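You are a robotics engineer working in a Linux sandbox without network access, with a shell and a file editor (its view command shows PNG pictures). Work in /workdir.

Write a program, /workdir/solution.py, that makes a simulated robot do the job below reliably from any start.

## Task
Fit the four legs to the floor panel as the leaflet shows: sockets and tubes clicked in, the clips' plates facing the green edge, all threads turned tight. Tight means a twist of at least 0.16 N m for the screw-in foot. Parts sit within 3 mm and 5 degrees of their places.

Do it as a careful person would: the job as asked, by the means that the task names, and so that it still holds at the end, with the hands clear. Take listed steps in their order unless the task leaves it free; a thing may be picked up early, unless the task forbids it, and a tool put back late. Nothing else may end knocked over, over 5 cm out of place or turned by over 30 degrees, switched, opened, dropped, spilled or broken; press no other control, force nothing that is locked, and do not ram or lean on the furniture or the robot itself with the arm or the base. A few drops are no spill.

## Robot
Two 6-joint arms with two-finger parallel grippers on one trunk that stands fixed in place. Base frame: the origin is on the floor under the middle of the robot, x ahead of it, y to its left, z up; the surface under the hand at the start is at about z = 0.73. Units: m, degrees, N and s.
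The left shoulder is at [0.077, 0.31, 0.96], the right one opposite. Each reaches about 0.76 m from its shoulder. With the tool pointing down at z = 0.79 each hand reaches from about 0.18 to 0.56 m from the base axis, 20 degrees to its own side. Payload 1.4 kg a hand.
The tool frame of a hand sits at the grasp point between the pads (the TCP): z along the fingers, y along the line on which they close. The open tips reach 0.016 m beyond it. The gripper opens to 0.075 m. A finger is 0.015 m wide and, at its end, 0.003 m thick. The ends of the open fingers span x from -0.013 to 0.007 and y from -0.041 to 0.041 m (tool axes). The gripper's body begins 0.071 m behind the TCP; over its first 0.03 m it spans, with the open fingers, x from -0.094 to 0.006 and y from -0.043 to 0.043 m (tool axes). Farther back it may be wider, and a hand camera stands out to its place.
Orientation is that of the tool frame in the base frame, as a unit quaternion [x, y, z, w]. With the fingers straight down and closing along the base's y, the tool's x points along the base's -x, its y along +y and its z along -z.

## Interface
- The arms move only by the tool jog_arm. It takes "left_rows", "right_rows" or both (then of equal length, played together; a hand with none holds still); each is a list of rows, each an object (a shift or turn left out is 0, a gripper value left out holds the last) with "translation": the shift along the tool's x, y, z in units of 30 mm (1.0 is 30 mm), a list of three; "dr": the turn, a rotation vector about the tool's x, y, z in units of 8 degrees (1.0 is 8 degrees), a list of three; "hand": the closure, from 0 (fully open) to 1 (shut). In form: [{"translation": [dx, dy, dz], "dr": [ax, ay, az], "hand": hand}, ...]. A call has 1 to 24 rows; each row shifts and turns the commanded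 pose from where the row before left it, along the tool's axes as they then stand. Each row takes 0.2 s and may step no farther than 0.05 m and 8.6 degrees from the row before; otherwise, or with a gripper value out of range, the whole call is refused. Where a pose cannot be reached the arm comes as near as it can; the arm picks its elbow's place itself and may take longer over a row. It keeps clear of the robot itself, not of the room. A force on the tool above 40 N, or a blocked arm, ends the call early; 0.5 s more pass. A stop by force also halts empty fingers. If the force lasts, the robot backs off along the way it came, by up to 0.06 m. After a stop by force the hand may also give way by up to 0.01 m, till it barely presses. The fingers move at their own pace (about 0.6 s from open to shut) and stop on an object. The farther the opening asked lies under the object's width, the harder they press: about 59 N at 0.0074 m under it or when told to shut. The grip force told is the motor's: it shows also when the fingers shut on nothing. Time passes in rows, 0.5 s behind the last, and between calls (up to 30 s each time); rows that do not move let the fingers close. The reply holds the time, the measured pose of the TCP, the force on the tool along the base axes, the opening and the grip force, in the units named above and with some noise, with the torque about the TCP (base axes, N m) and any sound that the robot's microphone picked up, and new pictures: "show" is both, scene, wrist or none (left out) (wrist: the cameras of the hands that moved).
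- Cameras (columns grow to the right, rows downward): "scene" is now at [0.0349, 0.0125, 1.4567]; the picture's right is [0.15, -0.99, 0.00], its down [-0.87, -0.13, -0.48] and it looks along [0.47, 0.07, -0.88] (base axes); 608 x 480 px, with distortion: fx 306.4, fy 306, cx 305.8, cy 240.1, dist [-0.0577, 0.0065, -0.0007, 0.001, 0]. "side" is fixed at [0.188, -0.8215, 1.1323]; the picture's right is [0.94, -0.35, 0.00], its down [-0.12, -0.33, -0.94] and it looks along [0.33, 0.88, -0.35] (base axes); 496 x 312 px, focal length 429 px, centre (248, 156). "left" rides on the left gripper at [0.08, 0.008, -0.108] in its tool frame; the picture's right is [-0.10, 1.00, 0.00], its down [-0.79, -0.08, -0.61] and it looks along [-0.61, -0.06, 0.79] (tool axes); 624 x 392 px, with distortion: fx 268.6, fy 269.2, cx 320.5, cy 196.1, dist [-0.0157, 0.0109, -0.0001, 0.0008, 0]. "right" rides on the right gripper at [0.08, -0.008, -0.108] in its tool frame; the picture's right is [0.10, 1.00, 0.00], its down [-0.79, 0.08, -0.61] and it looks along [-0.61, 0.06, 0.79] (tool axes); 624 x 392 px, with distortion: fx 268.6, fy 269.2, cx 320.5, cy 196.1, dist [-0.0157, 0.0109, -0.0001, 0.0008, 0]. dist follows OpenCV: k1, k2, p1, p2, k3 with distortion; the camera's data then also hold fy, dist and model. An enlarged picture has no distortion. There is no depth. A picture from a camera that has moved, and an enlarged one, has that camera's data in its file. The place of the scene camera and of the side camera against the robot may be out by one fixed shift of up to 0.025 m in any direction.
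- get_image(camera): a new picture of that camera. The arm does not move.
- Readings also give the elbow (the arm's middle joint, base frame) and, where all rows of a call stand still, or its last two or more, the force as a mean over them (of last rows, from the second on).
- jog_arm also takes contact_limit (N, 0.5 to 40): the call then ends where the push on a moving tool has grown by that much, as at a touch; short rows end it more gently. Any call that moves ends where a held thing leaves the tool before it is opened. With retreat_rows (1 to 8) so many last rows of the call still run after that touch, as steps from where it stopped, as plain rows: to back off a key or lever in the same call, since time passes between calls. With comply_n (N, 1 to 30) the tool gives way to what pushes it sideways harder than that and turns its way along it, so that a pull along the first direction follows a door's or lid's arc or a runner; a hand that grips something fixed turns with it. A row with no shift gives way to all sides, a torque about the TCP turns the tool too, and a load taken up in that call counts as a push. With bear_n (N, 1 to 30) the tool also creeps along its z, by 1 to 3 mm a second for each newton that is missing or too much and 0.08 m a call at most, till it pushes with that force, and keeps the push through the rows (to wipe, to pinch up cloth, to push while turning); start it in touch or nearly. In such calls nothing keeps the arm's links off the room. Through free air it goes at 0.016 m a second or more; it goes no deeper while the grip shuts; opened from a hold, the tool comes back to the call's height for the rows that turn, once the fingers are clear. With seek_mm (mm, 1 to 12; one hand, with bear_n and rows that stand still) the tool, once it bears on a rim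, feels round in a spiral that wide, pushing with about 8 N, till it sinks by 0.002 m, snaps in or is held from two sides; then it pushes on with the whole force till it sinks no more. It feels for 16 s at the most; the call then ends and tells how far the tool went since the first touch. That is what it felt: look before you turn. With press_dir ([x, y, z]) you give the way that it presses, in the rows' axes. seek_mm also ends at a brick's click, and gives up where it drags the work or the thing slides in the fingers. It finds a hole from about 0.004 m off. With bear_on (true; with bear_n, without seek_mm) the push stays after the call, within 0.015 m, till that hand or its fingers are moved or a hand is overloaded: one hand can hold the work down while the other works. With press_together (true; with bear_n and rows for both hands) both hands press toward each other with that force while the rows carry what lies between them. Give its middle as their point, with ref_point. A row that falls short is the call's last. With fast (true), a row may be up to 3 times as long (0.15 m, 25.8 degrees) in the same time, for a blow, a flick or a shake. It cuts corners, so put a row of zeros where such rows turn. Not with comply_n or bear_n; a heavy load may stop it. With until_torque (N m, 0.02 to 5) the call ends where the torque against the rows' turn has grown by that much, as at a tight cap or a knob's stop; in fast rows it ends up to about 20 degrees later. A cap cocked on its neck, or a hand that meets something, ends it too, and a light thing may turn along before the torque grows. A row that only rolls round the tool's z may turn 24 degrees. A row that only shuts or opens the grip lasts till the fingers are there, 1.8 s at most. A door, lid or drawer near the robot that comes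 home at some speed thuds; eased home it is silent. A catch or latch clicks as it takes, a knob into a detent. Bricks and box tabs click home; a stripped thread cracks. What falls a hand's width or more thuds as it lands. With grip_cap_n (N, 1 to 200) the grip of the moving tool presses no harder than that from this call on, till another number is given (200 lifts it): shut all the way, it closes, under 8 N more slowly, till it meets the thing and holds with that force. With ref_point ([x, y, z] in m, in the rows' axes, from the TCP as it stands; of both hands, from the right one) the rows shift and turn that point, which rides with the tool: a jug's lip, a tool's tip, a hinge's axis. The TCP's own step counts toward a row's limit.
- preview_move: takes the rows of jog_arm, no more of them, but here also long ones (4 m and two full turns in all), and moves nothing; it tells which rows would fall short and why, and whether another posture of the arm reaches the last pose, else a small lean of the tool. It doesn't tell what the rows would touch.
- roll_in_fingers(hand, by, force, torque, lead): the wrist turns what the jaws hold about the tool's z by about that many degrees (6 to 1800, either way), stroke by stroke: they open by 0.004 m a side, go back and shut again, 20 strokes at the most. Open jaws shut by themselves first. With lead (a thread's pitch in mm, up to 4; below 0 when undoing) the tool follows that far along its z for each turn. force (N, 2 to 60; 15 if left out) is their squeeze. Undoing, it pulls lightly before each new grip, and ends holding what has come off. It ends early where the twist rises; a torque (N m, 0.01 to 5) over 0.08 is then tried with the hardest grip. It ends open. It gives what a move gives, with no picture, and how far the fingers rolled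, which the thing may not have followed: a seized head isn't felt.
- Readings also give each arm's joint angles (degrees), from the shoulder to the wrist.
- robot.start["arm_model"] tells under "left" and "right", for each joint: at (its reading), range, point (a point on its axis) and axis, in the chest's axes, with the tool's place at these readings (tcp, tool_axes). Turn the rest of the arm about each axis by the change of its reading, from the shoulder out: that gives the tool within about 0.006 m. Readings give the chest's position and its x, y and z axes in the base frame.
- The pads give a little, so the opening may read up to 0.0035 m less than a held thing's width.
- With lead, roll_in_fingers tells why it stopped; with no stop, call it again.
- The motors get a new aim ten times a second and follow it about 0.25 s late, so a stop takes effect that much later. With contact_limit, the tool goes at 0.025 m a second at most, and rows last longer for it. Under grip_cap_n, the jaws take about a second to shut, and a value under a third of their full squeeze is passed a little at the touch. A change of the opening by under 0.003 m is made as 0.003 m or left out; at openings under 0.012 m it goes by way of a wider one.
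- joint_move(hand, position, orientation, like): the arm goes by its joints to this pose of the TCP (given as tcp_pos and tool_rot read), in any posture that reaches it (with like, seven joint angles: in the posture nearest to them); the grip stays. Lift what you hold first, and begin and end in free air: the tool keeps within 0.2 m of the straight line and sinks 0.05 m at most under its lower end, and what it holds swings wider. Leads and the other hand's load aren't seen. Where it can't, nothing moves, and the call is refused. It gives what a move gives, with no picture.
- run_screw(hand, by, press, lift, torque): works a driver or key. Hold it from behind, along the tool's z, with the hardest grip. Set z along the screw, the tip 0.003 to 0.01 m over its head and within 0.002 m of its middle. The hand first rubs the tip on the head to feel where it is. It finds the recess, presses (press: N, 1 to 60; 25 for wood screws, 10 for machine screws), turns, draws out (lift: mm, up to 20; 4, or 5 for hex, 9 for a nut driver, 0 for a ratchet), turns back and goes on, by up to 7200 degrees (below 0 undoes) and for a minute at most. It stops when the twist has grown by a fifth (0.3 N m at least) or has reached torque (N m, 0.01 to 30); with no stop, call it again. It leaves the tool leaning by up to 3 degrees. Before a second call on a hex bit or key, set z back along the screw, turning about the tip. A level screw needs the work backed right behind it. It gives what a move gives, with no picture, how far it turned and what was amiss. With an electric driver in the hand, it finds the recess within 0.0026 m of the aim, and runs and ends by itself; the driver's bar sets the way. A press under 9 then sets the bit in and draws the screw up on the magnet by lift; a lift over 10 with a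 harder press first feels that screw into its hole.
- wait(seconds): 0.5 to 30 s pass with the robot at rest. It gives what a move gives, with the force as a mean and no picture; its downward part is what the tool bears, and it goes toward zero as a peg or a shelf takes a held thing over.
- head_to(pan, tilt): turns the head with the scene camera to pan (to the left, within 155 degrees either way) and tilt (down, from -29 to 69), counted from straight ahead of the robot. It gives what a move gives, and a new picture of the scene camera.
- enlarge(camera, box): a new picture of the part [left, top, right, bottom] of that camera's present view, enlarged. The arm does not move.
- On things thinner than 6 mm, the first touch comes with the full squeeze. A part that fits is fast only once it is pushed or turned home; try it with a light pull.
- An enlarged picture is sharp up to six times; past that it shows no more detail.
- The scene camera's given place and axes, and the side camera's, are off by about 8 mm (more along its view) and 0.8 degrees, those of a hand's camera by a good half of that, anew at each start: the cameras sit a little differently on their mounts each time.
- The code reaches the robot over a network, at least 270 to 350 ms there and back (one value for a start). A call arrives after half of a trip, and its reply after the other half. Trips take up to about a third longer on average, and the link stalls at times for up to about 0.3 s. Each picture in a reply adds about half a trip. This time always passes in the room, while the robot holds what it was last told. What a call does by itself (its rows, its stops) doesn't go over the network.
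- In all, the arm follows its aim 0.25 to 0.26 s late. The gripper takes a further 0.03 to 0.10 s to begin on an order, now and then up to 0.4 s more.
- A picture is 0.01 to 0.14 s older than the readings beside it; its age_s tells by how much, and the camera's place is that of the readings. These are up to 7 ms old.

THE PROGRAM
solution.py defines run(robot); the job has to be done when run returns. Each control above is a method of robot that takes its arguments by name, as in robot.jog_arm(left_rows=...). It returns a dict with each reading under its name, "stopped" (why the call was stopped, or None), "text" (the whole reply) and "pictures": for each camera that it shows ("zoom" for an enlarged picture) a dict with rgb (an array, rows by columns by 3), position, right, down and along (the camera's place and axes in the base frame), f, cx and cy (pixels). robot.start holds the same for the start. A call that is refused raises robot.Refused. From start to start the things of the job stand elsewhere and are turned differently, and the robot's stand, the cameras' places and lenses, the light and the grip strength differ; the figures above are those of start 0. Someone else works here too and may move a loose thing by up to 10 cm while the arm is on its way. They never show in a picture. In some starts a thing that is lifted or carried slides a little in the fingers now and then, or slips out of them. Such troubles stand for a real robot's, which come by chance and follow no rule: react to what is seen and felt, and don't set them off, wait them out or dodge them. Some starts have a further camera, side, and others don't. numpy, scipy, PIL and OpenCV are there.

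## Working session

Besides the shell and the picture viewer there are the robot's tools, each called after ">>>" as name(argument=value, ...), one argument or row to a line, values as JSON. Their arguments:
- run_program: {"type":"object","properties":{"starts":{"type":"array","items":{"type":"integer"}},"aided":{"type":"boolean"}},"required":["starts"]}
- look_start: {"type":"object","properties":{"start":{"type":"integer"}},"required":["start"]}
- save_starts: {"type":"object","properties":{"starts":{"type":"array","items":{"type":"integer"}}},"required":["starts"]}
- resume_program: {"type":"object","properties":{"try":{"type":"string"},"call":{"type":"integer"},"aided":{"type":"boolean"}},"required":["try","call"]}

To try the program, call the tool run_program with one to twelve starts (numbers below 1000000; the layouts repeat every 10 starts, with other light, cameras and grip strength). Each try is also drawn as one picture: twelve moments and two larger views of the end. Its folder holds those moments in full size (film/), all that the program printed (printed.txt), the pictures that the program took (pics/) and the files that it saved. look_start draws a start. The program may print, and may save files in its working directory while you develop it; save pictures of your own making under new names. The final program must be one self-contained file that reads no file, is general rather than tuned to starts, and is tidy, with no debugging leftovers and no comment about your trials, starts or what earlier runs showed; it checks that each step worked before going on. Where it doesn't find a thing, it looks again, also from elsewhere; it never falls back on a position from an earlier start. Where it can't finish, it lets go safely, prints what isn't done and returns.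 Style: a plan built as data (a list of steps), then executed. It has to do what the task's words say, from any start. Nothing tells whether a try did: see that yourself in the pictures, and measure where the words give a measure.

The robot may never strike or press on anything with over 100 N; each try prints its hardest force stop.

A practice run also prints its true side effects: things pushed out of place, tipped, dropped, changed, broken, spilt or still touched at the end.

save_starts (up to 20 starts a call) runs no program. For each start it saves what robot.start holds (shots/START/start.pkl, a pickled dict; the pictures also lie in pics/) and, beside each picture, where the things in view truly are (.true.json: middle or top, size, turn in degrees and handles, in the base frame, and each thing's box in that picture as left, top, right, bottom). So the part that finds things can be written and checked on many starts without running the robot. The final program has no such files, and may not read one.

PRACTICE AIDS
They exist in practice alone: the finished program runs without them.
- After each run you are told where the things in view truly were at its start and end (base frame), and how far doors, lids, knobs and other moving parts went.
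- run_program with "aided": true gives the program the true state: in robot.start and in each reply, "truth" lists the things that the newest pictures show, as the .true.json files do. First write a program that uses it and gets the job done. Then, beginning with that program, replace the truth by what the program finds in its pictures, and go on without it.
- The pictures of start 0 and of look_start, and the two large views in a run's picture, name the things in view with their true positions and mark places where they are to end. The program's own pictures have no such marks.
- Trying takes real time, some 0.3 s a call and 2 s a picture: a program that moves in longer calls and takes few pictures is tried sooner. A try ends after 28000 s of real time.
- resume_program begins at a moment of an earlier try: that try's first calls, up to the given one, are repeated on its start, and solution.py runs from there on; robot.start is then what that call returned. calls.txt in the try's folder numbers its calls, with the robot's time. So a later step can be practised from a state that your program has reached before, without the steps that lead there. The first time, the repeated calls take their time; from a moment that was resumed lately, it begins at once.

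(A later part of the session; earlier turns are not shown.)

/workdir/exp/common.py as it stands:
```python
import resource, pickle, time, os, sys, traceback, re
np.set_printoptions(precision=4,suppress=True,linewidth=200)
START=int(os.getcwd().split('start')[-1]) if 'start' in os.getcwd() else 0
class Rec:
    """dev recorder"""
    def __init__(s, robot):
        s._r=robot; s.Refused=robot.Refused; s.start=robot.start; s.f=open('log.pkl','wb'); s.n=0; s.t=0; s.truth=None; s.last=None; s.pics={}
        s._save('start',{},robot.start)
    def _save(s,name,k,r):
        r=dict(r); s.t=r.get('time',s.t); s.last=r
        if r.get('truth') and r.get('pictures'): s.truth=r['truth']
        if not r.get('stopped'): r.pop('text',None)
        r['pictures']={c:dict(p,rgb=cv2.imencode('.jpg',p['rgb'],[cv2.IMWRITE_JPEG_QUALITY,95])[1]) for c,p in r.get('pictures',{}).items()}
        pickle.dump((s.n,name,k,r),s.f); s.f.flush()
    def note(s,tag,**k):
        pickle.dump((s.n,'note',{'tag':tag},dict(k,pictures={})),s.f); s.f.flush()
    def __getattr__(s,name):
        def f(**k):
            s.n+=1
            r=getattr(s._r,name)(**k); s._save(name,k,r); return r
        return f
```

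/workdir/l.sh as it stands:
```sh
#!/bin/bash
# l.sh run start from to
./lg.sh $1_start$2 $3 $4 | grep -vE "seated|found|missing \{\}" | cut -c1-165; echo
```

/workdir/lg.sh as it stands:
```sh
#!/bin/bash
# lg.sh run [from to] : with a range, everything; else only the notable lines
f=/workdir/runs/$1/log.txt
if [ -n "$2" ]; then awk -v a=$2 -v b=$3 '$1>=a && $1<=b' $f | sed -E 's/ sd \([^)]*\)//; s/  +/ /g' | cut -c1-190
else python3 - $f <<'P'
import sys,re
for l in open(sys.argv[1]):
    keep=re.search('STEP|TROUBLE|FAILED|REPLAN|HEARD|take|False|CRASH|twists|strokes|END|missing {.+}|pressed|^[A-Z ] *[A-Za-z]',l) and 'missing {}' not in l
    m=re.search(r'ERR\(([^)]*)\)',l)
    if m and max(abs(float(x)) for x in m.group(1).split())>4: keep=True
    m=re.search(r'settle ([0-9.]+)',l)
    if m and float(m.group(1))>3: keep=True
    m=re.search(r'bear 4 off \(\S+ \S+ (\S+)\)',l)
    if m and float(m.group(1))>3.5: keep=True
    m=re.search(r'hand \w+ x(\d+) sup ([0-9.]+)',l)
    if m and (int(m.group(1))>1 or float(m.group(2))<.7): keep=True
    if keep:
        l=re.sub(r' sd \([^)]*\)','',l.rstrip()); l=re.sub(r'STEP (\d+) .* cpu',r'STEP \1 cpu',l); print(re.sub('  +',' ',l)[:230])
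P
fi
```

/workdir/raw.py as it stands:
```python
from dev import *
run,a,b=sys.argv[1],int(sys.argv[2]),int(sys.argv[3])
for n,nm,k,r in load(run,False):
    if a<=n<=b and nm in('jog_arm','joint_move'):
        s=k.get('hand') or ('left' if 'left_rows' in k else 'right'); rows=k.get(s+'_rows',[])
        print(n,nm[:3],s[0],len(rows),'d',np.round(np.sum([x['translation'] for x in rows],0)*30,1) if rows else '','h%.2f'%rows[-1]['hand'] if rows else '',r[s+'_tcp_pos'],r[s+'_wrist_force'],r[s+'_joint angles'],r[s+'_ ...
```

```bash
cd /workdir; grep -h "left the tool" runs/*/log.txt | cut -c1-100; grep -l "left the tool" runs/*/log.txt; ./l.sh 022 18 366 380; ./l.sh 022 18 420 450; python raw.py 024_start41 237 246;  python raw.py 024_start42 209 215; ./l.sh 024 41 246 275 | head -20; ./l.sh 024 42 200 240 | head -22
```

```text
 289  556 TROUBLE Trouble('the left arm stopped: stopped in row 18 (left hand): the held thing left 
 242  479 TROUBLE Trouble('the right arm stopped: stopped in row 5 (right hand): the held thing left
 213  426 TROUBLE Trouble('the right arm stopped: stopped in row 4 (right hand): the held thing left
runs/017_start4/log.txt
runs/024_start41/log.txt
runs/024_start42/log.txt
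 368 647 head -14 64 0.74/581 0.98/106 panel (-0.1 -0.1) 0.0
 368 647 missing {'tube': 1}
 368 647 STEP 8 click in the tube of leg 3 cpu 50 rss 332
 368 647 move cost 26 to leg
 368 647 take tube (12.9 -310.3 755.2) t90 right h77 lean 70
 370 671 fix r OK x1 0.91/139 0.33/1 surprise (0.1 -0.5 0.8|0.5 -0.1 -0.1) panel (-0.1 -0.0) 0.0
 371 671 sight tube False x33 sup 0.34/122 o0.39 c0.16 slide 0.0 moved (-0.0 0.0 0.0|0.0 0.0 0.0) ERR(9.9 -62.3 0.2) tilt 89.9/90
 371 671 missing {'tube': 1}
 371 671 TROUBLE Trouble('a tube is no longer where it was') stand_off < take < carry_out < bring < click_in < f < execute

 421 745 fix r OK x1 0.77/194 0.93/26 surprise (-1.7 -0.5 -0.8|0.4 -0.1 -0.2) panel (-0.0 0.1) -0.0
 422 745 sight tube True x33 sup 0.93/146 o0.92 c0.92 slide 0.0 moved (4.2 -0.8 -1.8|-2.1 -0.1 0.9) ERR(-0.3 0.1 -0.3) tilt 89.5/90
 422 745 REPLAN
 422 745 move cost 28 to leg
 422 745 take tube (2.7 -247.9 754.7) t90 right h48 lean 70
 424 756 fix r OK x1 0.92/164 0.89/17 surprise (-0.2 -0.6 0.3|0.4 0.1 -0.1) panel (0.2 0.3) 0.0
 425 756 sight tube True x2 sup 0.98/104 o0.97 c0.93 slide 0.0 moved (-0.5 -0.6 0.2|-0.1 -0.0 0.1) ERR(-0.7 -0.5 -0.0) tilt 89.7/90
 430 765 shut w 0.0306 off (-0.7 0.1 0.2|-0.1 -0.1 -0.0)
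 434 774 hand tube x50 sup 0.51/79 o0.65 c0.18 moved (3.1 -2.0 -3.1|0.8 9.1 -3.3) w 0.0306 ERR(-6.6 1.8 -0.9) tilt 9.7/0
 434 774 fix r OK x1 0.60/181 0.73/20 surprise (0.0 -1.5 1.0|0.1 0.4 0.2) panel (0.3 0.3) 0.0
 434 774 TROUBLE Trouble('the hand has no room for that grasp') best < hover < insert < carry_out < bring < click_in < f < execute
 438 781 hand tube x1 sup 0.70/85 o0.74 c0.56 moved (-1.7 1.8 4.0|-1.0 -7.6 2.9) w 0.0306 ERR(-0.6 -0.6 -0.5) tilt 2.3/1
 439 787 HEARD thud, thud
 440 787 hand tube x1 sup 0.71/81 o0.74 c0.59 moved (0.0 0.1 0.2|-0.2 -0.7 0.6) w 0.0306 ERR(-0.8 -0.9 -2.1) tilt 1.1/1
 440 787 fix r FAILED x3 0.24/157 0.30/75 surprise (1.1 -3.8 2.4|-3.5 2.4 -1.0) panel (-9.7 -0.7) 4.0
 443 793 settle 3.0 in 2 q3 154
 444 795 bear 1 off (1.4 -0.3 -1.7) turn 1.1 F [-2.0, -0.1, 4.6] 

237 jog r 4 d [ 5.4 -8.8  4. ] h0.47 [0.4876, -0.282, 0.7886] [6.3, -1.5, -2.0] [-10.9, 53.9, 0.0, 77.1, 60.4, 70.0, 91.9] 0.0397  
238 jog r 3 d [-8.4 -1.2  3.4] h0.47 [0.4862, -0.2832, 0.7909] [-3.9, 0.5, -0.8] [-10.9, 53.9, 0.0, 76.5, 61.6, 70.3, 91.8] 0.0397  
239 jog r 6 d [ 0.7 -5.5 48.1] h0.47 [0.4807, -0.2701, 0.7611] [-1.4, -0.5, 2.8] [-9.6, 55.9, 0.0, 80.5, 55.2, 69.5, 93.2] 0.0397  
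240 jog r 3 d [  0.5   4.  -12.2] h0.47 [0.4808, -0.2708, 0.7621] [0.5, -0.4, -0.2] [-9.7, 55.8, 0.0, 80.5, 55.3, 69.5, 93.1] 0.0397  
241 jog r 3 d [0. 0. 0.] h1.00 [0.4808, -0.2711, 0.7622] [0.0, -0.1, -0.3] [-9.7, 55.8, 0.0, 80.5, 55.3, 69.5, 93.1] 0.0313  
242 jog r 5 d [ 18.8  -5.7 -51.3] h1.00 [0.4829, -0.2707, 0.8033] [-0.4, -0.4, -2.3] [-9.6, 51.5, 0.0, 78.2, 62.0, 69.5, 93.2] 0.0  stopped in row 5 (right hand): the held thing left
243 jog r 3 d [ 0.7  1.8 -1.2] h1.00 [0.4828, -0.2715, 0.8024] [-1.1, -0.6, -0.7] [-9.7, 51.6, 0.0, 78.3, 61.9, 69.5, 93.1] 0.0  
244 jog r 3 d [0. 0. 0.] h0.35 [0.4828, -0.2717, 0.8025] [-0.1, -0.5, -0.1] [-9.7, 51.6, 0.0, 78.3, 61.9, 69.5, 93.1] 0.0489  
245 jog r 10 d [ -0.7   3.4 -63.1] h0.35 [0.4924, -0.2891, 0.8496] [-0.1, 0.7, -3.1] [-11.7, 50.4, 0.0, 69.1, 72.8, 69.9, 91.0] 0.0489  
246 jog r 20 d [-253.4 -351.1 -229.3] h0.35 [0.1099, -0.5806, 0.9999] [1.0, -4.0, 2.2] [-80.0, 2.7, 0.0, 96.4, 70.2, 90.2, 1.0] 0.0489  
209 jog r 6 d [-2.6 -4.1 42.6] h0.39 [0.4123, -0.3503, 0.7595] [0.3, 1.4, 2.0] [-7.2, 62.4, 0.0, 67.8, 70.0, 90.0, -7.4] 0.046  
210 jog r 3 d [  3.5   0.2 -12.8] h0.39 [0.4107, -0.3499, 0.7611] [-0.2, 0.2, -0.8] [-7.1, 62.4, 0.0, 67.8, 70.5, 90.1, -7.3] 0.046  
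211 jog r 3 d [0. 0. 0.] h1.00 [0.4106, -0.3498, 0.7612] [-0.1, -0.1, -0.1] [-7.1, 62.4, 0.0, 67.8, 70.5, 90.1, -7.3] 0.0308  
212 jog r 5 d [ 11.5  -2.5 -49.6] h1.00 [0.4108, -0.3509, 0.7993] [0.2, 0.7, -2.9] [-7.2, 58.2, 0.0, 66.4, 76.0, 90.2, -7.5] 0.0308  
213 jog r 13 d [ -82.6  169.2 -133.3] h1.00 [0.3925, -0.3305, 0.8467] [-0.6, 0.2, 0.5] [-1.8, 41.9, 0.0, 82.2, 69.6, 96.1, -3.1] 0.0  stopped in row 4 (right hand): the held thing left
214 jog r 3 d [-1.7 -1.  -0.8] h1.00 [0.3926, -0.3306, 0.8467] [-2.1, 1.3, 0.0] [-1.9, 41.9, 0.0, 82.2, 69.6, 96.1, -3.1] 0.0  
215 jog r 3 d [0. 0. 0.] h0.35 [0.3927, -0.3308, 0.8468] [-2.5, -0.3, -1.1] [-1.9, 41.9, 0.0, 82.2, 69.6, 96.1, -3.1] 0.0492  
 258 492 head 0 58 0.78/569 0.97/106 panel (-0.4 -0.0) -0.0
 258 492 STEP 8 click in the tube of leg 3 cpu 27 rss 310
 258 492 move cost 27 to leg
 258 492 take tube (4.9 -229.9 755.2) t91 right h62 lean -60
 260 511 fix r OK x1 0.96/221 0.94/45 surprise (1.0 -0.9 0.3|0.0 0.3 -0.1) panel (-0.7 0.0) -0.0
 261 511 sight tube True x2 sup 0.87/132 o0.84 c0.89 slide 0.0 moved (-0.7 0.5 -0.3|-0.6 0.1 0.7) ERR(-0.8 0.6 -0.1) tilt 90.0/90
 264 516 settle 2.1 in 2 q3 96
 266 520 shut w 0.0307 off (0.6 1.1 0.5|0.0 0.1 0.2)
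 270 530 hand tube x2 sup 0.88/106 o0.94 c0.77 moved (-1.1 0.2 1.3|0.2 -0.2 0.4) w 0.0307 ERR(-2.3 0.8 -0.1) tilt 1.0/1
 270 530 fix r OK x1 0.97/114 0.95/63 surprise (1.3 -0.5 1.0|-0.0 -0.5 -0.1) panel (-0.4 -0.0) -0.2
 273 535 settle 0.2 in 2 q3 87
 275 536 hand tube x2 sup 0.91/104 o0.95 c0.81 moved (0.1 0.1 -0.1|-0.0 -0.0 -0.0) w 0.0307 ERR(-0.3 -1.6 1.6) tilt 1.0/1
 275 536 fix r OK x1 0.95/110 0.96/67 surprise (-0.8 1.0 -0.9|0.0 -0.0 0.2) panel (-0.4 -0.2) -0.2

 200 398 STEP 8 click in the tube of leg 3 cpu 19 rss 267
 200 398 move cost 22 to leg
 200 398 take tube (-128.5 -409.6 755.2) t90 right h62 lean 70
 204 411 fix r OK x1 0.77/141 0.75/6 surprise (0.7 -0.6 -0.5|-0.1 -0.2 -0.2) panel (0.4 -0.5) -0.0
 205 411 sight tube True x2 sup 0.88/126 o0.87 c0.87 slide 0.0 moved (-0.5 -0.9 1.2|0.0 0.2 0.2) ERR(-1.0 -0.5 1.3) tilt 90.4/90
 211 422 shut w 0.0308 off (-0.9 0.1 -0.4|0.1 -0.3 0.0)
 213 426 TROUBLE Trouble('the right arm stopped: stopped in row 4 (right hand): the held thing left the tool; the commanded pose is now the measured one') send < fol
 227 438 head 0 58 0.86/592 0.94/106 panel (-0.5 0.0) 0.0
 227 438 STEP 8 click in the tube of leg 3 cpu 26 rss 296
 227 438 move cost 23 to leg
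 227 438 take tube (-112.9 -411.9 755.2) t90 right h48 lean 70
 228 453 fix r OK x1 0.77/125 0.00/0 surprise (0.8 0.3 -0.2|0.2 0.2 -0.2) panel (-0.5 0.0) 0.0
 229 453 sight tube True x2 sup 0.93/127 o0.90 c0.95 slide 0.0 moved (-0.2 -0.7 1.1|0.0 0.1 -0.0) ERR(-1.1 -0.6 1.3) tilt 90.2/90
 234 462 shut w 0.0306 off (0.9 0.7 -0.3|0.1 0.2 -0.2)
 238 471 hand tube x2 sup 0.81/79 o0.91 c0.56 moved (0.3 -0.2 -0.9|-0.2 -0.6 0.5) w 0.0306 ERR(0.2 -1.6 -0.5) tilt 1.4/1
 238 471 fix r OK x1 0.58/140 0.65/24 surprise (-0.4 0.8 1.2|0.1 0.2 0.2) panel (-0.3 -0.0) 0.0
```

```bash
cd /workdir && ls && wc -c src/*.py && cat mk.sh exp/opt.py
```

```text
__pycache__
cal1.py
cal2.py
cal3.py
cal4.py
cal5.py
clipfit.py
data
det.py
dev.py
ed.py
exp
hv.py
ik1.py
ik2.py
l.sh
lg.sh
mk.sh
mont.py
pics
pl.py
raw.py
runs
shots
solution.py
src
st.py
start0
t.py
t2.py
t3.py
t4.py
t5.py
t6.py
tr.py
v
  5190 src/a_base.py
 12568 src/b_shapes.py
 27213 src/c_vision.py
  8359 src/d_world.py
 16248 src/e_arm.py
 19147 src/f_move.py
 17270 src/g_plan.py
 12699 src/h_work.py
  4421 src/i_main.py
123115 total
#!/bin/bash
# mk.sh expfile... : build solution.py from src + dev helpers
cd /workdir; cat src/*.py exp/common.py exp/dbg.py "$@" > solution.py; python -m py_compile solution.py
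MOST_TROUBLES=8
```

```bash
cd /workdir && cat src/g_plan.py
```

```text
# --------------------------------------------------------------------------------------
# Choosing grasps, and resting places where one grasp cannot do it all
# --------------------------------------------------------------------------------------

STAND_OFF = 0.048                                   # the hand looks at a part from this far back
HOVER = 0.018                                       # and at a leg with the part this far above it
MOST_DEFLECTION = 20 * DEG                          # of a joint, in a short push
MOVE_COST = 10.0
END_ON_COST = {"socket": 1.0, "tube": 6.0, "foot": 5.0, "clip": 0.0}    # seen along its axis, a part hides its tilt
ENTRIES = [(room * MM, shift(0, aside * MM, -short * MM), cost) for room, aside, short, cost in (
    (7, 0, 0, 0), (4, 0, 0, 1), (4, 0, 4, 1.8), (4, 3, 0, 2), (4, -3, 0, 2), (4, 7, 0, 4), (4, -7, 0, 4))]


@dataclass
class Grasp:
    """The tool's pose in a part's frame. On a round part it may be spun about the part's axis."""
    tool: np.ndarray
    width: float
    cost: float = 0.0
    seats: bool = True                              # whether the part can be put on its leg with it

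    @property
    def lean(self):
        """From along the part's axis; above zero the hand's camera sees the part's side."""
        return np.arctan2(-self.tool[2, 0], -self.tool[2, 2])


def grasps_of(kind, *groups):
    """The grasps at each (place in mm, width, cost, seats, leans, azimuths) in which the hand clears the part."""
    shape, grasps = SHAPES[kind], []
    for place, width, cost, seats, leans, azimuths in groups:
        for lean, azimuth in itertools.product(leans, azimuths):
            tool = pose(tool_axes(azimuth * DEG, lean * DEG), np.array(place) * MM) @ shift(*-PAD)
            spread_out, shut = hand_balls((width + 2 * min(width, 7)) * MM), hand_balls(width * MM)
            way_in = np.array([tool @ shift(0, 0, -back) for back in np.linspace(0, STAND_OFF, 13)])
            if ((shape.distance(apply(way_in, spread_out[:, :3])) - spread_out[:, 3]).min() > 0.8 * MM
                    and (shape.distance(apply(tool, shut[:, :3])) - shut[:, 3]).min() > -0.8 * MM):
                end_on = abs(unit(apply(tool, LENS) - shape.middle)[2]) > np.cos(19 * DEG)
                grasps.append(Grasp(tool, width * MM, cost + end_on * END_ON_COST[kind], seats))
    return grasps


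ALL_LEANS = [*range(-170, -60, 10), *range(-60, 60, 5), *range(60, 181, 10)]
RING_AZIMUTHS = [base + turn for base in (0, 180) for turn in (0, -20, 20, -38, 38)]
GRASPS = {
    "socket": grasps_of("socket", ((0, 0, 20), 41, 0, True, ALL_LEANS, [0]), ((0, 0, 2), 56, 3, False, ALL_LEANS, [0])),
    "tube": grasps_of("tube", *(((0, 0, z), 32, cost, z > 40, ALL_LEANS, [0])
                                for z, cost in ((20, 0.3), (34, 0.2), (48, 0.2), (62, 0.1), (77, 0), (85, 0.5)))),
    "foot": grasps_of("foot", *(((0, 0, z), width, cost, z > 0, ALL_LEANS, [0])
                                for z, width, cost in ((9, 46.5, 0), (2, 46.5, 0.3), (14, 46.5, 0.3), (-16, 19.4, 0.5)))),
    "clip": grasps_of("clip", ((0, 0, 15), 41.6, 0, True, (-10, 0, 10), RING_AZIMUTHS),
                      ((0, 0, 17), 41.6, 0.2, True, (-35, -22, 22, 32, 40, 46), RING_AZIMUTHS),
                      ((0, 0, 9), 41.6, 1, False, range(-130, 131, 20), (0, 180)),
                      *(((-7.5, y, 17), 53, 2, False, (-110, -90, -70, -35, -20, 0, 20, 32, 40, 46, 70, 90, 110), (90, -90))
                        for y in (-12, 12))),
}
PLATE_PINCHES = grasps_of("clip", *(((-32.2, end * y, 12), 4.5, 0, True, leans, [end * azimuth]) for end in (-1, 1)
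                                    for y, azimuth, leans in ((21.5, 90, range(-50, -9, 5)), (20, -90, (55, 60, 65)))))


def spins_of(kind, step):
    return pose(rot(np.arange(0, 360, step)[:, None] * DEG * EZ)) if SHAPES[kind].round else np.eye(4)[None]


def torque_per_newton(side, q):
    """The joint torques that press straight down at the TCP."""
    return -jacobian(side, q)[..., 2, :]


def firmest_push(side, q):
    return MOST_DEFLECTION / abs(torque_per_newton(side, q) / STIFFNESS).max(-1)


def weigh_entries(bench, arm, tools, width, part, lift, slack=0.0):
    """For each tool pose, the cost of getting the fingers there and away again, and the entry that does it best.

    An entry is the room left for each finger (little at a clip's plate) and an offset of the hand. A loose part may be
    taken less deeply or off its middle, and a lying tube rolls aside. With slack, the hand may come that much closer.
    """
    loose = part is not None and part.state == "loose"
    count = 7 if loose and part.kind == "tube" and abs(part.pose[2, 2]) < 0.3 else 5 if loose else 2
    costs, chosen = np.full(len(tools), np.inf), np.zeros(len(tools), int)
    unsettled = np.arange(len(tools))
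    for number, (room, offset, cost) in enumerate(ENTRIES[:count]):
        unsettled = unsettled[costs[unsettled] > cost + 0.3]
        if len(unsettled) and room < max(width, 5 * MM):
            at = tools[unsettled] @ offset
            way = [at @ shift(0, 0, -back) for back in (0, 0.018, STAND_OFF)] + [shift(0, 0, up) @ at for up in (lift / 2, lift)]
            q, joint_room = arm.model.joints(np.array(way))
            centres, radii = arm.balls(q, width + 2 * room, loaded=False)
            gap = bench.gap(centres, radii + np.clip(0.3 * radii - 0.5 * MM, 0, 5 * MM), [part], 0.008).min(0)
            joint_room = joint_room.min(0)
            reached = joint_room > (0 if slack else 2 * DEG)
            cramped = np.maximum(1.25 - gap / (4 * MM), 0) ** 2 + np.maximum(1.25 - joint_room / (8 * DEG), 0) ** 2
            total = np.where(reached & (gap > 0.7 * MM - slack), cost + 3 * cramped, np.inf)
            chosen[unsettled[total < costs[unsettled]]] = number
            costs[unsettled] = np.minimum(costs[unsettled], total)
            unsettled = unsettled[reached & (gap > -0.012)]
    return costs, chosen


class Options:
    """What it costs each arm to take or leave a part at one pose, with each grasp and spin.

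    The costs start out hopeful; check() adds what it takes to keep clear of the things round about.
    """

    def __init__(self, bench, kind, place, grasps, arms, part=None, seated=False, step=15):
        self.bench, self.place, self.grasps, self.arms, self.part = bench, place, grasps, arms, part
        self.lift = 0.0 if seated and part else SEATS[kind].depth + HOVER if seated else 0.04
        tools = (place @ spins_of(kind, step))[None] @ np.array([grasp.tool for grasp in grasps])[:, None]
        lean = angle(tools[..., :3, 2], -EZ)
        extremes = np.array([[89, 0, -122], [-76, 0, -84], [-3, 10, 0], [-3, -10, 0]]) * MM
        lowest = (apply(tools, extremes)[..., 2] - [0.02, 0.02, 0, 0]).min(-1)
        usable = (lean < 80 * DEG) & (lowest > TABLE_TOP + 0.003)
        own = np.array([grasp.cost for grasp in grasps])[:, None] + (3 if seated else 1.2) * (lean / (45 * DEG)) ** 2
        if seated:
            usable &= np.array([grasp.seats for grasp in grasps])[:, None]
            own += np.array([1.5 * (-58 * DEG < grasp.lean < -18 * DEG) for grasp in grasps])[:, None]
        self.tools, self.costs = tools, np.full((len(arms),) + lean.shape, np.inf)
        for costs, arm in zip(self.costs, arms):
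            q, room = arm.model.joints(tools[usable])
            cost = np.where(room > 3.5 * DEG, own[usable] + 3 * np.maximum(1 - room / (16 * DEG), 0) ** 2, np.inf)
            cost += 0.5 * (q[:, 5] / 1.5) ** 2 + 0.5 * q[:, 4] ** 2
            if seated and kind in ("socket", "tube"):
                reached = np.isfinite(cost)
                cost[reached] += np.clip((40 - firmest_push(arm.side, q[reached])) / 3, 0, 20 if part else 5)
            costs[usable] = cost
        self.cost = self.costs.min(-1)
        self.checked = ~np.isfinite(self.cost)

    def check(self, a, g):
        if not self.checked[a, g]:
            costs = self.costs[a, g]
            spins = np.flatnonzero(np.isfinite(costs))
            costs[spins] += weigh_entries(self.bench, self.arms[a], self.tools[g, spins], self.grasps[g].width, self.part, self.lift)[0]
            self.cost[a, g], self.checked[a, g] = costs.min(), True

    def best(self, bias=0.0):
        """The arm, grasp and tool pose that cost least, with a bias for each."""
        while True:
            total = self.costs + bias
            a, g, spin = np.unravel_index(total.argmin(), total.shape)
            if not np.isfinite(total[a, g, spin]):
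                raise Trouble("the hand has no room for that grasp")
            if self.checked[a, g]:
                return self.arms[a], self.grasps[g], self.tools[g, spin]
            self.check(a, g)


def resting_places(bench, kind, lying):
    """Poses, spread over the flat and free places of the board and the panel, at which a part can be set down."""
    shape = SHAPES[kind]
    reach = 0.055 if lying and kind == "tube" else 0.034 if lying or kind == "clip" else 0.02
    places = corners(np.arange(-0.15, 0.171, 0.02), np.arange(-0.42, 0.421, 0.02), [0])
    under = ground(places[:, None] + np.concatenate([circle(r, 0, 20) for r in (reach, reach / 2, 0)]), bench.panel, holes=True)
    round_about = ground(places[:, None] + circle(max(reach, 0.035) + 0.01, 0), bench.panel)
    places[:, 2] = under[:, -1]
    marked = (places[:, 2] == PANEL_TOP) & (apply(inverse(bench.panel), places)[:, 0] < -0.075)
    places = places[(np.ptp(under, axis=1) == 0) & (round_about.max(1) <= places[:, 2]) & ~marked]
    free = bench.gap(places[:, None] + EZ * 0.025, np.zeros(1), (), 0.1, woodwork=False)
    merit = np.where(free > shape.radius * (lying or kind != "tube") + 0.025, free + 2 * (places[:, 2] - BOARD_TOP), -np.inf)
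    if kind == "clip":
        axes = spun(EY * -90, 6) if lying else spun(EX * 0, 8)
    else:
        axes = tilted(({"socket": 109, "tube": 90, "foot": 93}[kind], 8)) if lying else tilted((0, 1))
    poses = []
    for _ in range(12 if len(axes) > 1 else 30):
        if not np.isfinite(merit.max(initial=-np.inf)):
            break
        place = places[merit.argmax()]
        merit[norm(places - place, axis=1) < (0.09 if len(axes) > 1 else 0.05)] = -np.inf
        poses += [pose(R, place - R @ shape.middle * [1, 1, 0] - EZ * (shape.points @ R[2]).min()) for R in axes]
    return poses


@dataclass
class Move:
    part: Part
    arm: Arm
    grasp: Grasp
    place: np.ndarray                               # where it is set down on the way; None: it goes to its leg
    cost: float


def cheapest_chain(sources, stations, goal, bias, direct):
    """The first move of the cheapest way, by up to three moves, from a source over stations to the goal."""
    stops, count = sources + stations + [goal], len(sources)
    table = np.array([stop.cost.ravel() for stop in stops], np.float32) + np.float32(bias / 2)
    hops = np.array([(table + row).min(1) for row in table]) + MOVE_COST
    hops[:, :count] = np.inf
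    np.fill_diagonal(hops, np.inf)
    hops[:count, -1] += 0 if direct else np.inf
    while True:
        to_go, onward = np.append(np.full(len(stops) - 1, np.inf), 0), []
        for _ in range(3):
            onward.append((hops + to_go).argmin(1))
            to_go = np.append((hops + to_go).min(1)[:-1], 0)
        chain_ = [int(to_go[:count].argmin())]
        if not np.isfinite(to_go[chain_[0]]):
            return None
        while chain_[-1] < len(stops) - 1:
            chain_.append(onward.pop()[chain_[-1]])
        ways = [np.unravel_index((table[i] + table[j]).argmin(), goal.cost.shape) for i, j in zip(chain_, chain_[1:])]
        doubtful = [(i, way) for way, *ends in zip(ways, chain_, chain_[1:]) for i in ends if not stops[i].checked[way]]
        if not doubtful:
            first, second, (a, g) = stops[chain_[0]], stops[chain_[1]], ways[0]
            return Move(first.part, goal.arms[a], goal.grasps[g], None if second is goal else second.place, to_go[chain_[0]])
        for i, way in doubtful:
            stops[i].check(*way)
        for i in {i for i, _ in doubtful}:
            table[i] = stops[i].cost.ravel() + bias / 2
            least = (table + table[i]).min(1) + MOVE_COST
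            hops[i], hops[:, i] = (np.where(np.isfinite(line), least, np.inf) for line in (hops[i], hops[:, i]))


def plan_move(cell, parts, leg, dither=0.0, now=None, then=None):
    """The next move that brings one of these parts, all of one kind, toward the leg; None where there is no way.

    With a bench as it will be then, the part is only set down where it can wait. Dither varies the choice.
    """
    kind, arms, now = parts[0].kind, list(cell.arms.values()), now or cell.bench
    bench, grasps = copy.copy(then or now), GRASPS[kind]
    bench.berth = 0.0
    bias = cell.random.uniform(0, dither, len(arms) * len(grasps))
    sources = [Options(now, kind, part.pose, grasps, arms, part, step=10) for part in parts]
    for source in sources:
        source.costs += cell.random.uniform(0, dither)
        source.cost = source.costs.min(-1)
    goal = Options(bench, kind, bench.seat(kind, leg), grasps, arms, seated=True)
    stations, move = [], cheapest_chain(sources, [], goal, bias, not then)
    for lying, good_enough in ((False, 2.3 * MOVE_COST), (True, 3.8 * MOVE_COST)):
        if move is None or move.cost > good_enough + dither:
            stations += [Options(bench, kind, place, grasps, arms, step=20) for place in resting_places(bench, kind, lying)]
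            move = cheapest_chain(sources, stations, goal, bias, not then)
    return move


def plan_making_room(cell):
    """A move that takes a part from where the legs, once they stand, would keep the hands from it."""
    bench = cell.bench
    for part in bench.parts:
        if part.state == "loose" and not part.shifted and norm(part.middle[:2] - LEG_PLACES, axis=1).min() < 0.2:
            if plan_move(cell, [part], LAST_LEG, now=bench.ahead(part.kind, berth=0.015)) is None:
                move = plan_move(cell, [part], LAST_LEG, then=bench.ahead(part.kind))
                if move:
                    return move
    return None


def plan_next(cell, kind, leg, dither):
    """The next move toward having a part of this kind on the leg, if need be one that clears a neighbour away."""
    bench, parts = cell.bench, cell.bench.loose(kind)
    if not parts:
        raise Trouble(f"no loose {kind} is to be seen")
    in_the_way = [part for part in parts if bench.on_panel(part)]
    move = (in_the_way and plan_move(cell, in_the_way, leg, dither)) or plan_move(cell, parts, leg, dither)
    places = np.array([part.middle for part in parts] + [bench.seat(kind, leg)[:3, 3]])
    apart = {other: norm(other.middle - places, axis=1).min() for other in bench.parts
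             if other.state == "loose" and other.kind != kind and not other.shifted}
    for other in sorted(apart, key=apart.get):
        if move is None and apart[other] < 0.16:
            move = plan_move(cell, [other], LAST_LEG, dither, then=bench.ahead(other.kind))
    if move is None:
        raise Trouble(f"no {kind} can be brought to leg {leg + 1}")
    return move


def plan_rest(cell, arm):
    """The roomiest place at which the held part can be set down as it lies in the fingers."""
    kind, grasp = arm.held.kind, Grasp(inverse(arm.grip), arm.width)
    for lying in (False, True):
        for place in resting_places(cell.bench.ahead(kind), kind, lying):
            with contextlib.suppress(Trouble):
                Options(cell.bench, kind, place, [grasp], [arm]).best()
                return place
    raise Trouble(f"there is no place to set the {kind} down")


def plan_strokes(cell, foot, dither):
    """The arm and grasp with which a foot on its leg is best turned, and the spins at which a stroke begins and ends."""
    step, seat = 5 * DEG, cell.bench.seat("foot", foot.leg)
    best = (-np.inf,)
    for arm, grasp in itertools.product(cell.arms.values(), GRASPS["foot"]):
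        if grasp.cost == 0 and -11 * DEG < grasp.lean < 51 * DEG:
            tools = seat @ spins_of("foot", 5) @ grasp.tool
            q, room = arm.model.joints(np.array([tools, shift(0, 0, -0.01) @ tools, tools @ shift(0, 0, -0.03),
                                                 tools @ shift(0, 0, -STAND_OFF)]))
            good = (room[:2].min(0) > 7 * DEG) & (room[2] > 2 * DEG) & (q[0, :, 2] > 30 * DEG)
            bias = cell.random.uniform(0, dither / 2)
            if good.any():
                centres, radii = arm.balls(q[1, good], grasp.width + 0.018, loaded=False)
                good[good] = cell.bench.gap(centres, radii, [foot], 0.012) > 4 * MM
            for first in np.flatnonzero(good):
                length = int(np.append(np.roll(good, -first)[:25], False).argmin()) - 1
                spanned = np.roll(q[0], -first, 0)[:length + 1]
                merit = length * step - 2 * abs(grasp.lean) - 0.2 * abs(spanned[:, 5]).max() + bias
                if length * step > 20 * DEG and room[3, (first + length // 2) % len(tools)] > 2 * DEG and merit > best[0]:
                    best = (merit, arm, grasp, (first + length) * step, first * step)
    if len(best) == 1:
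        raise Trouble(f"no hand has room to turn the foot of leg {foot.leg + 1}")
    return best[1:]
```

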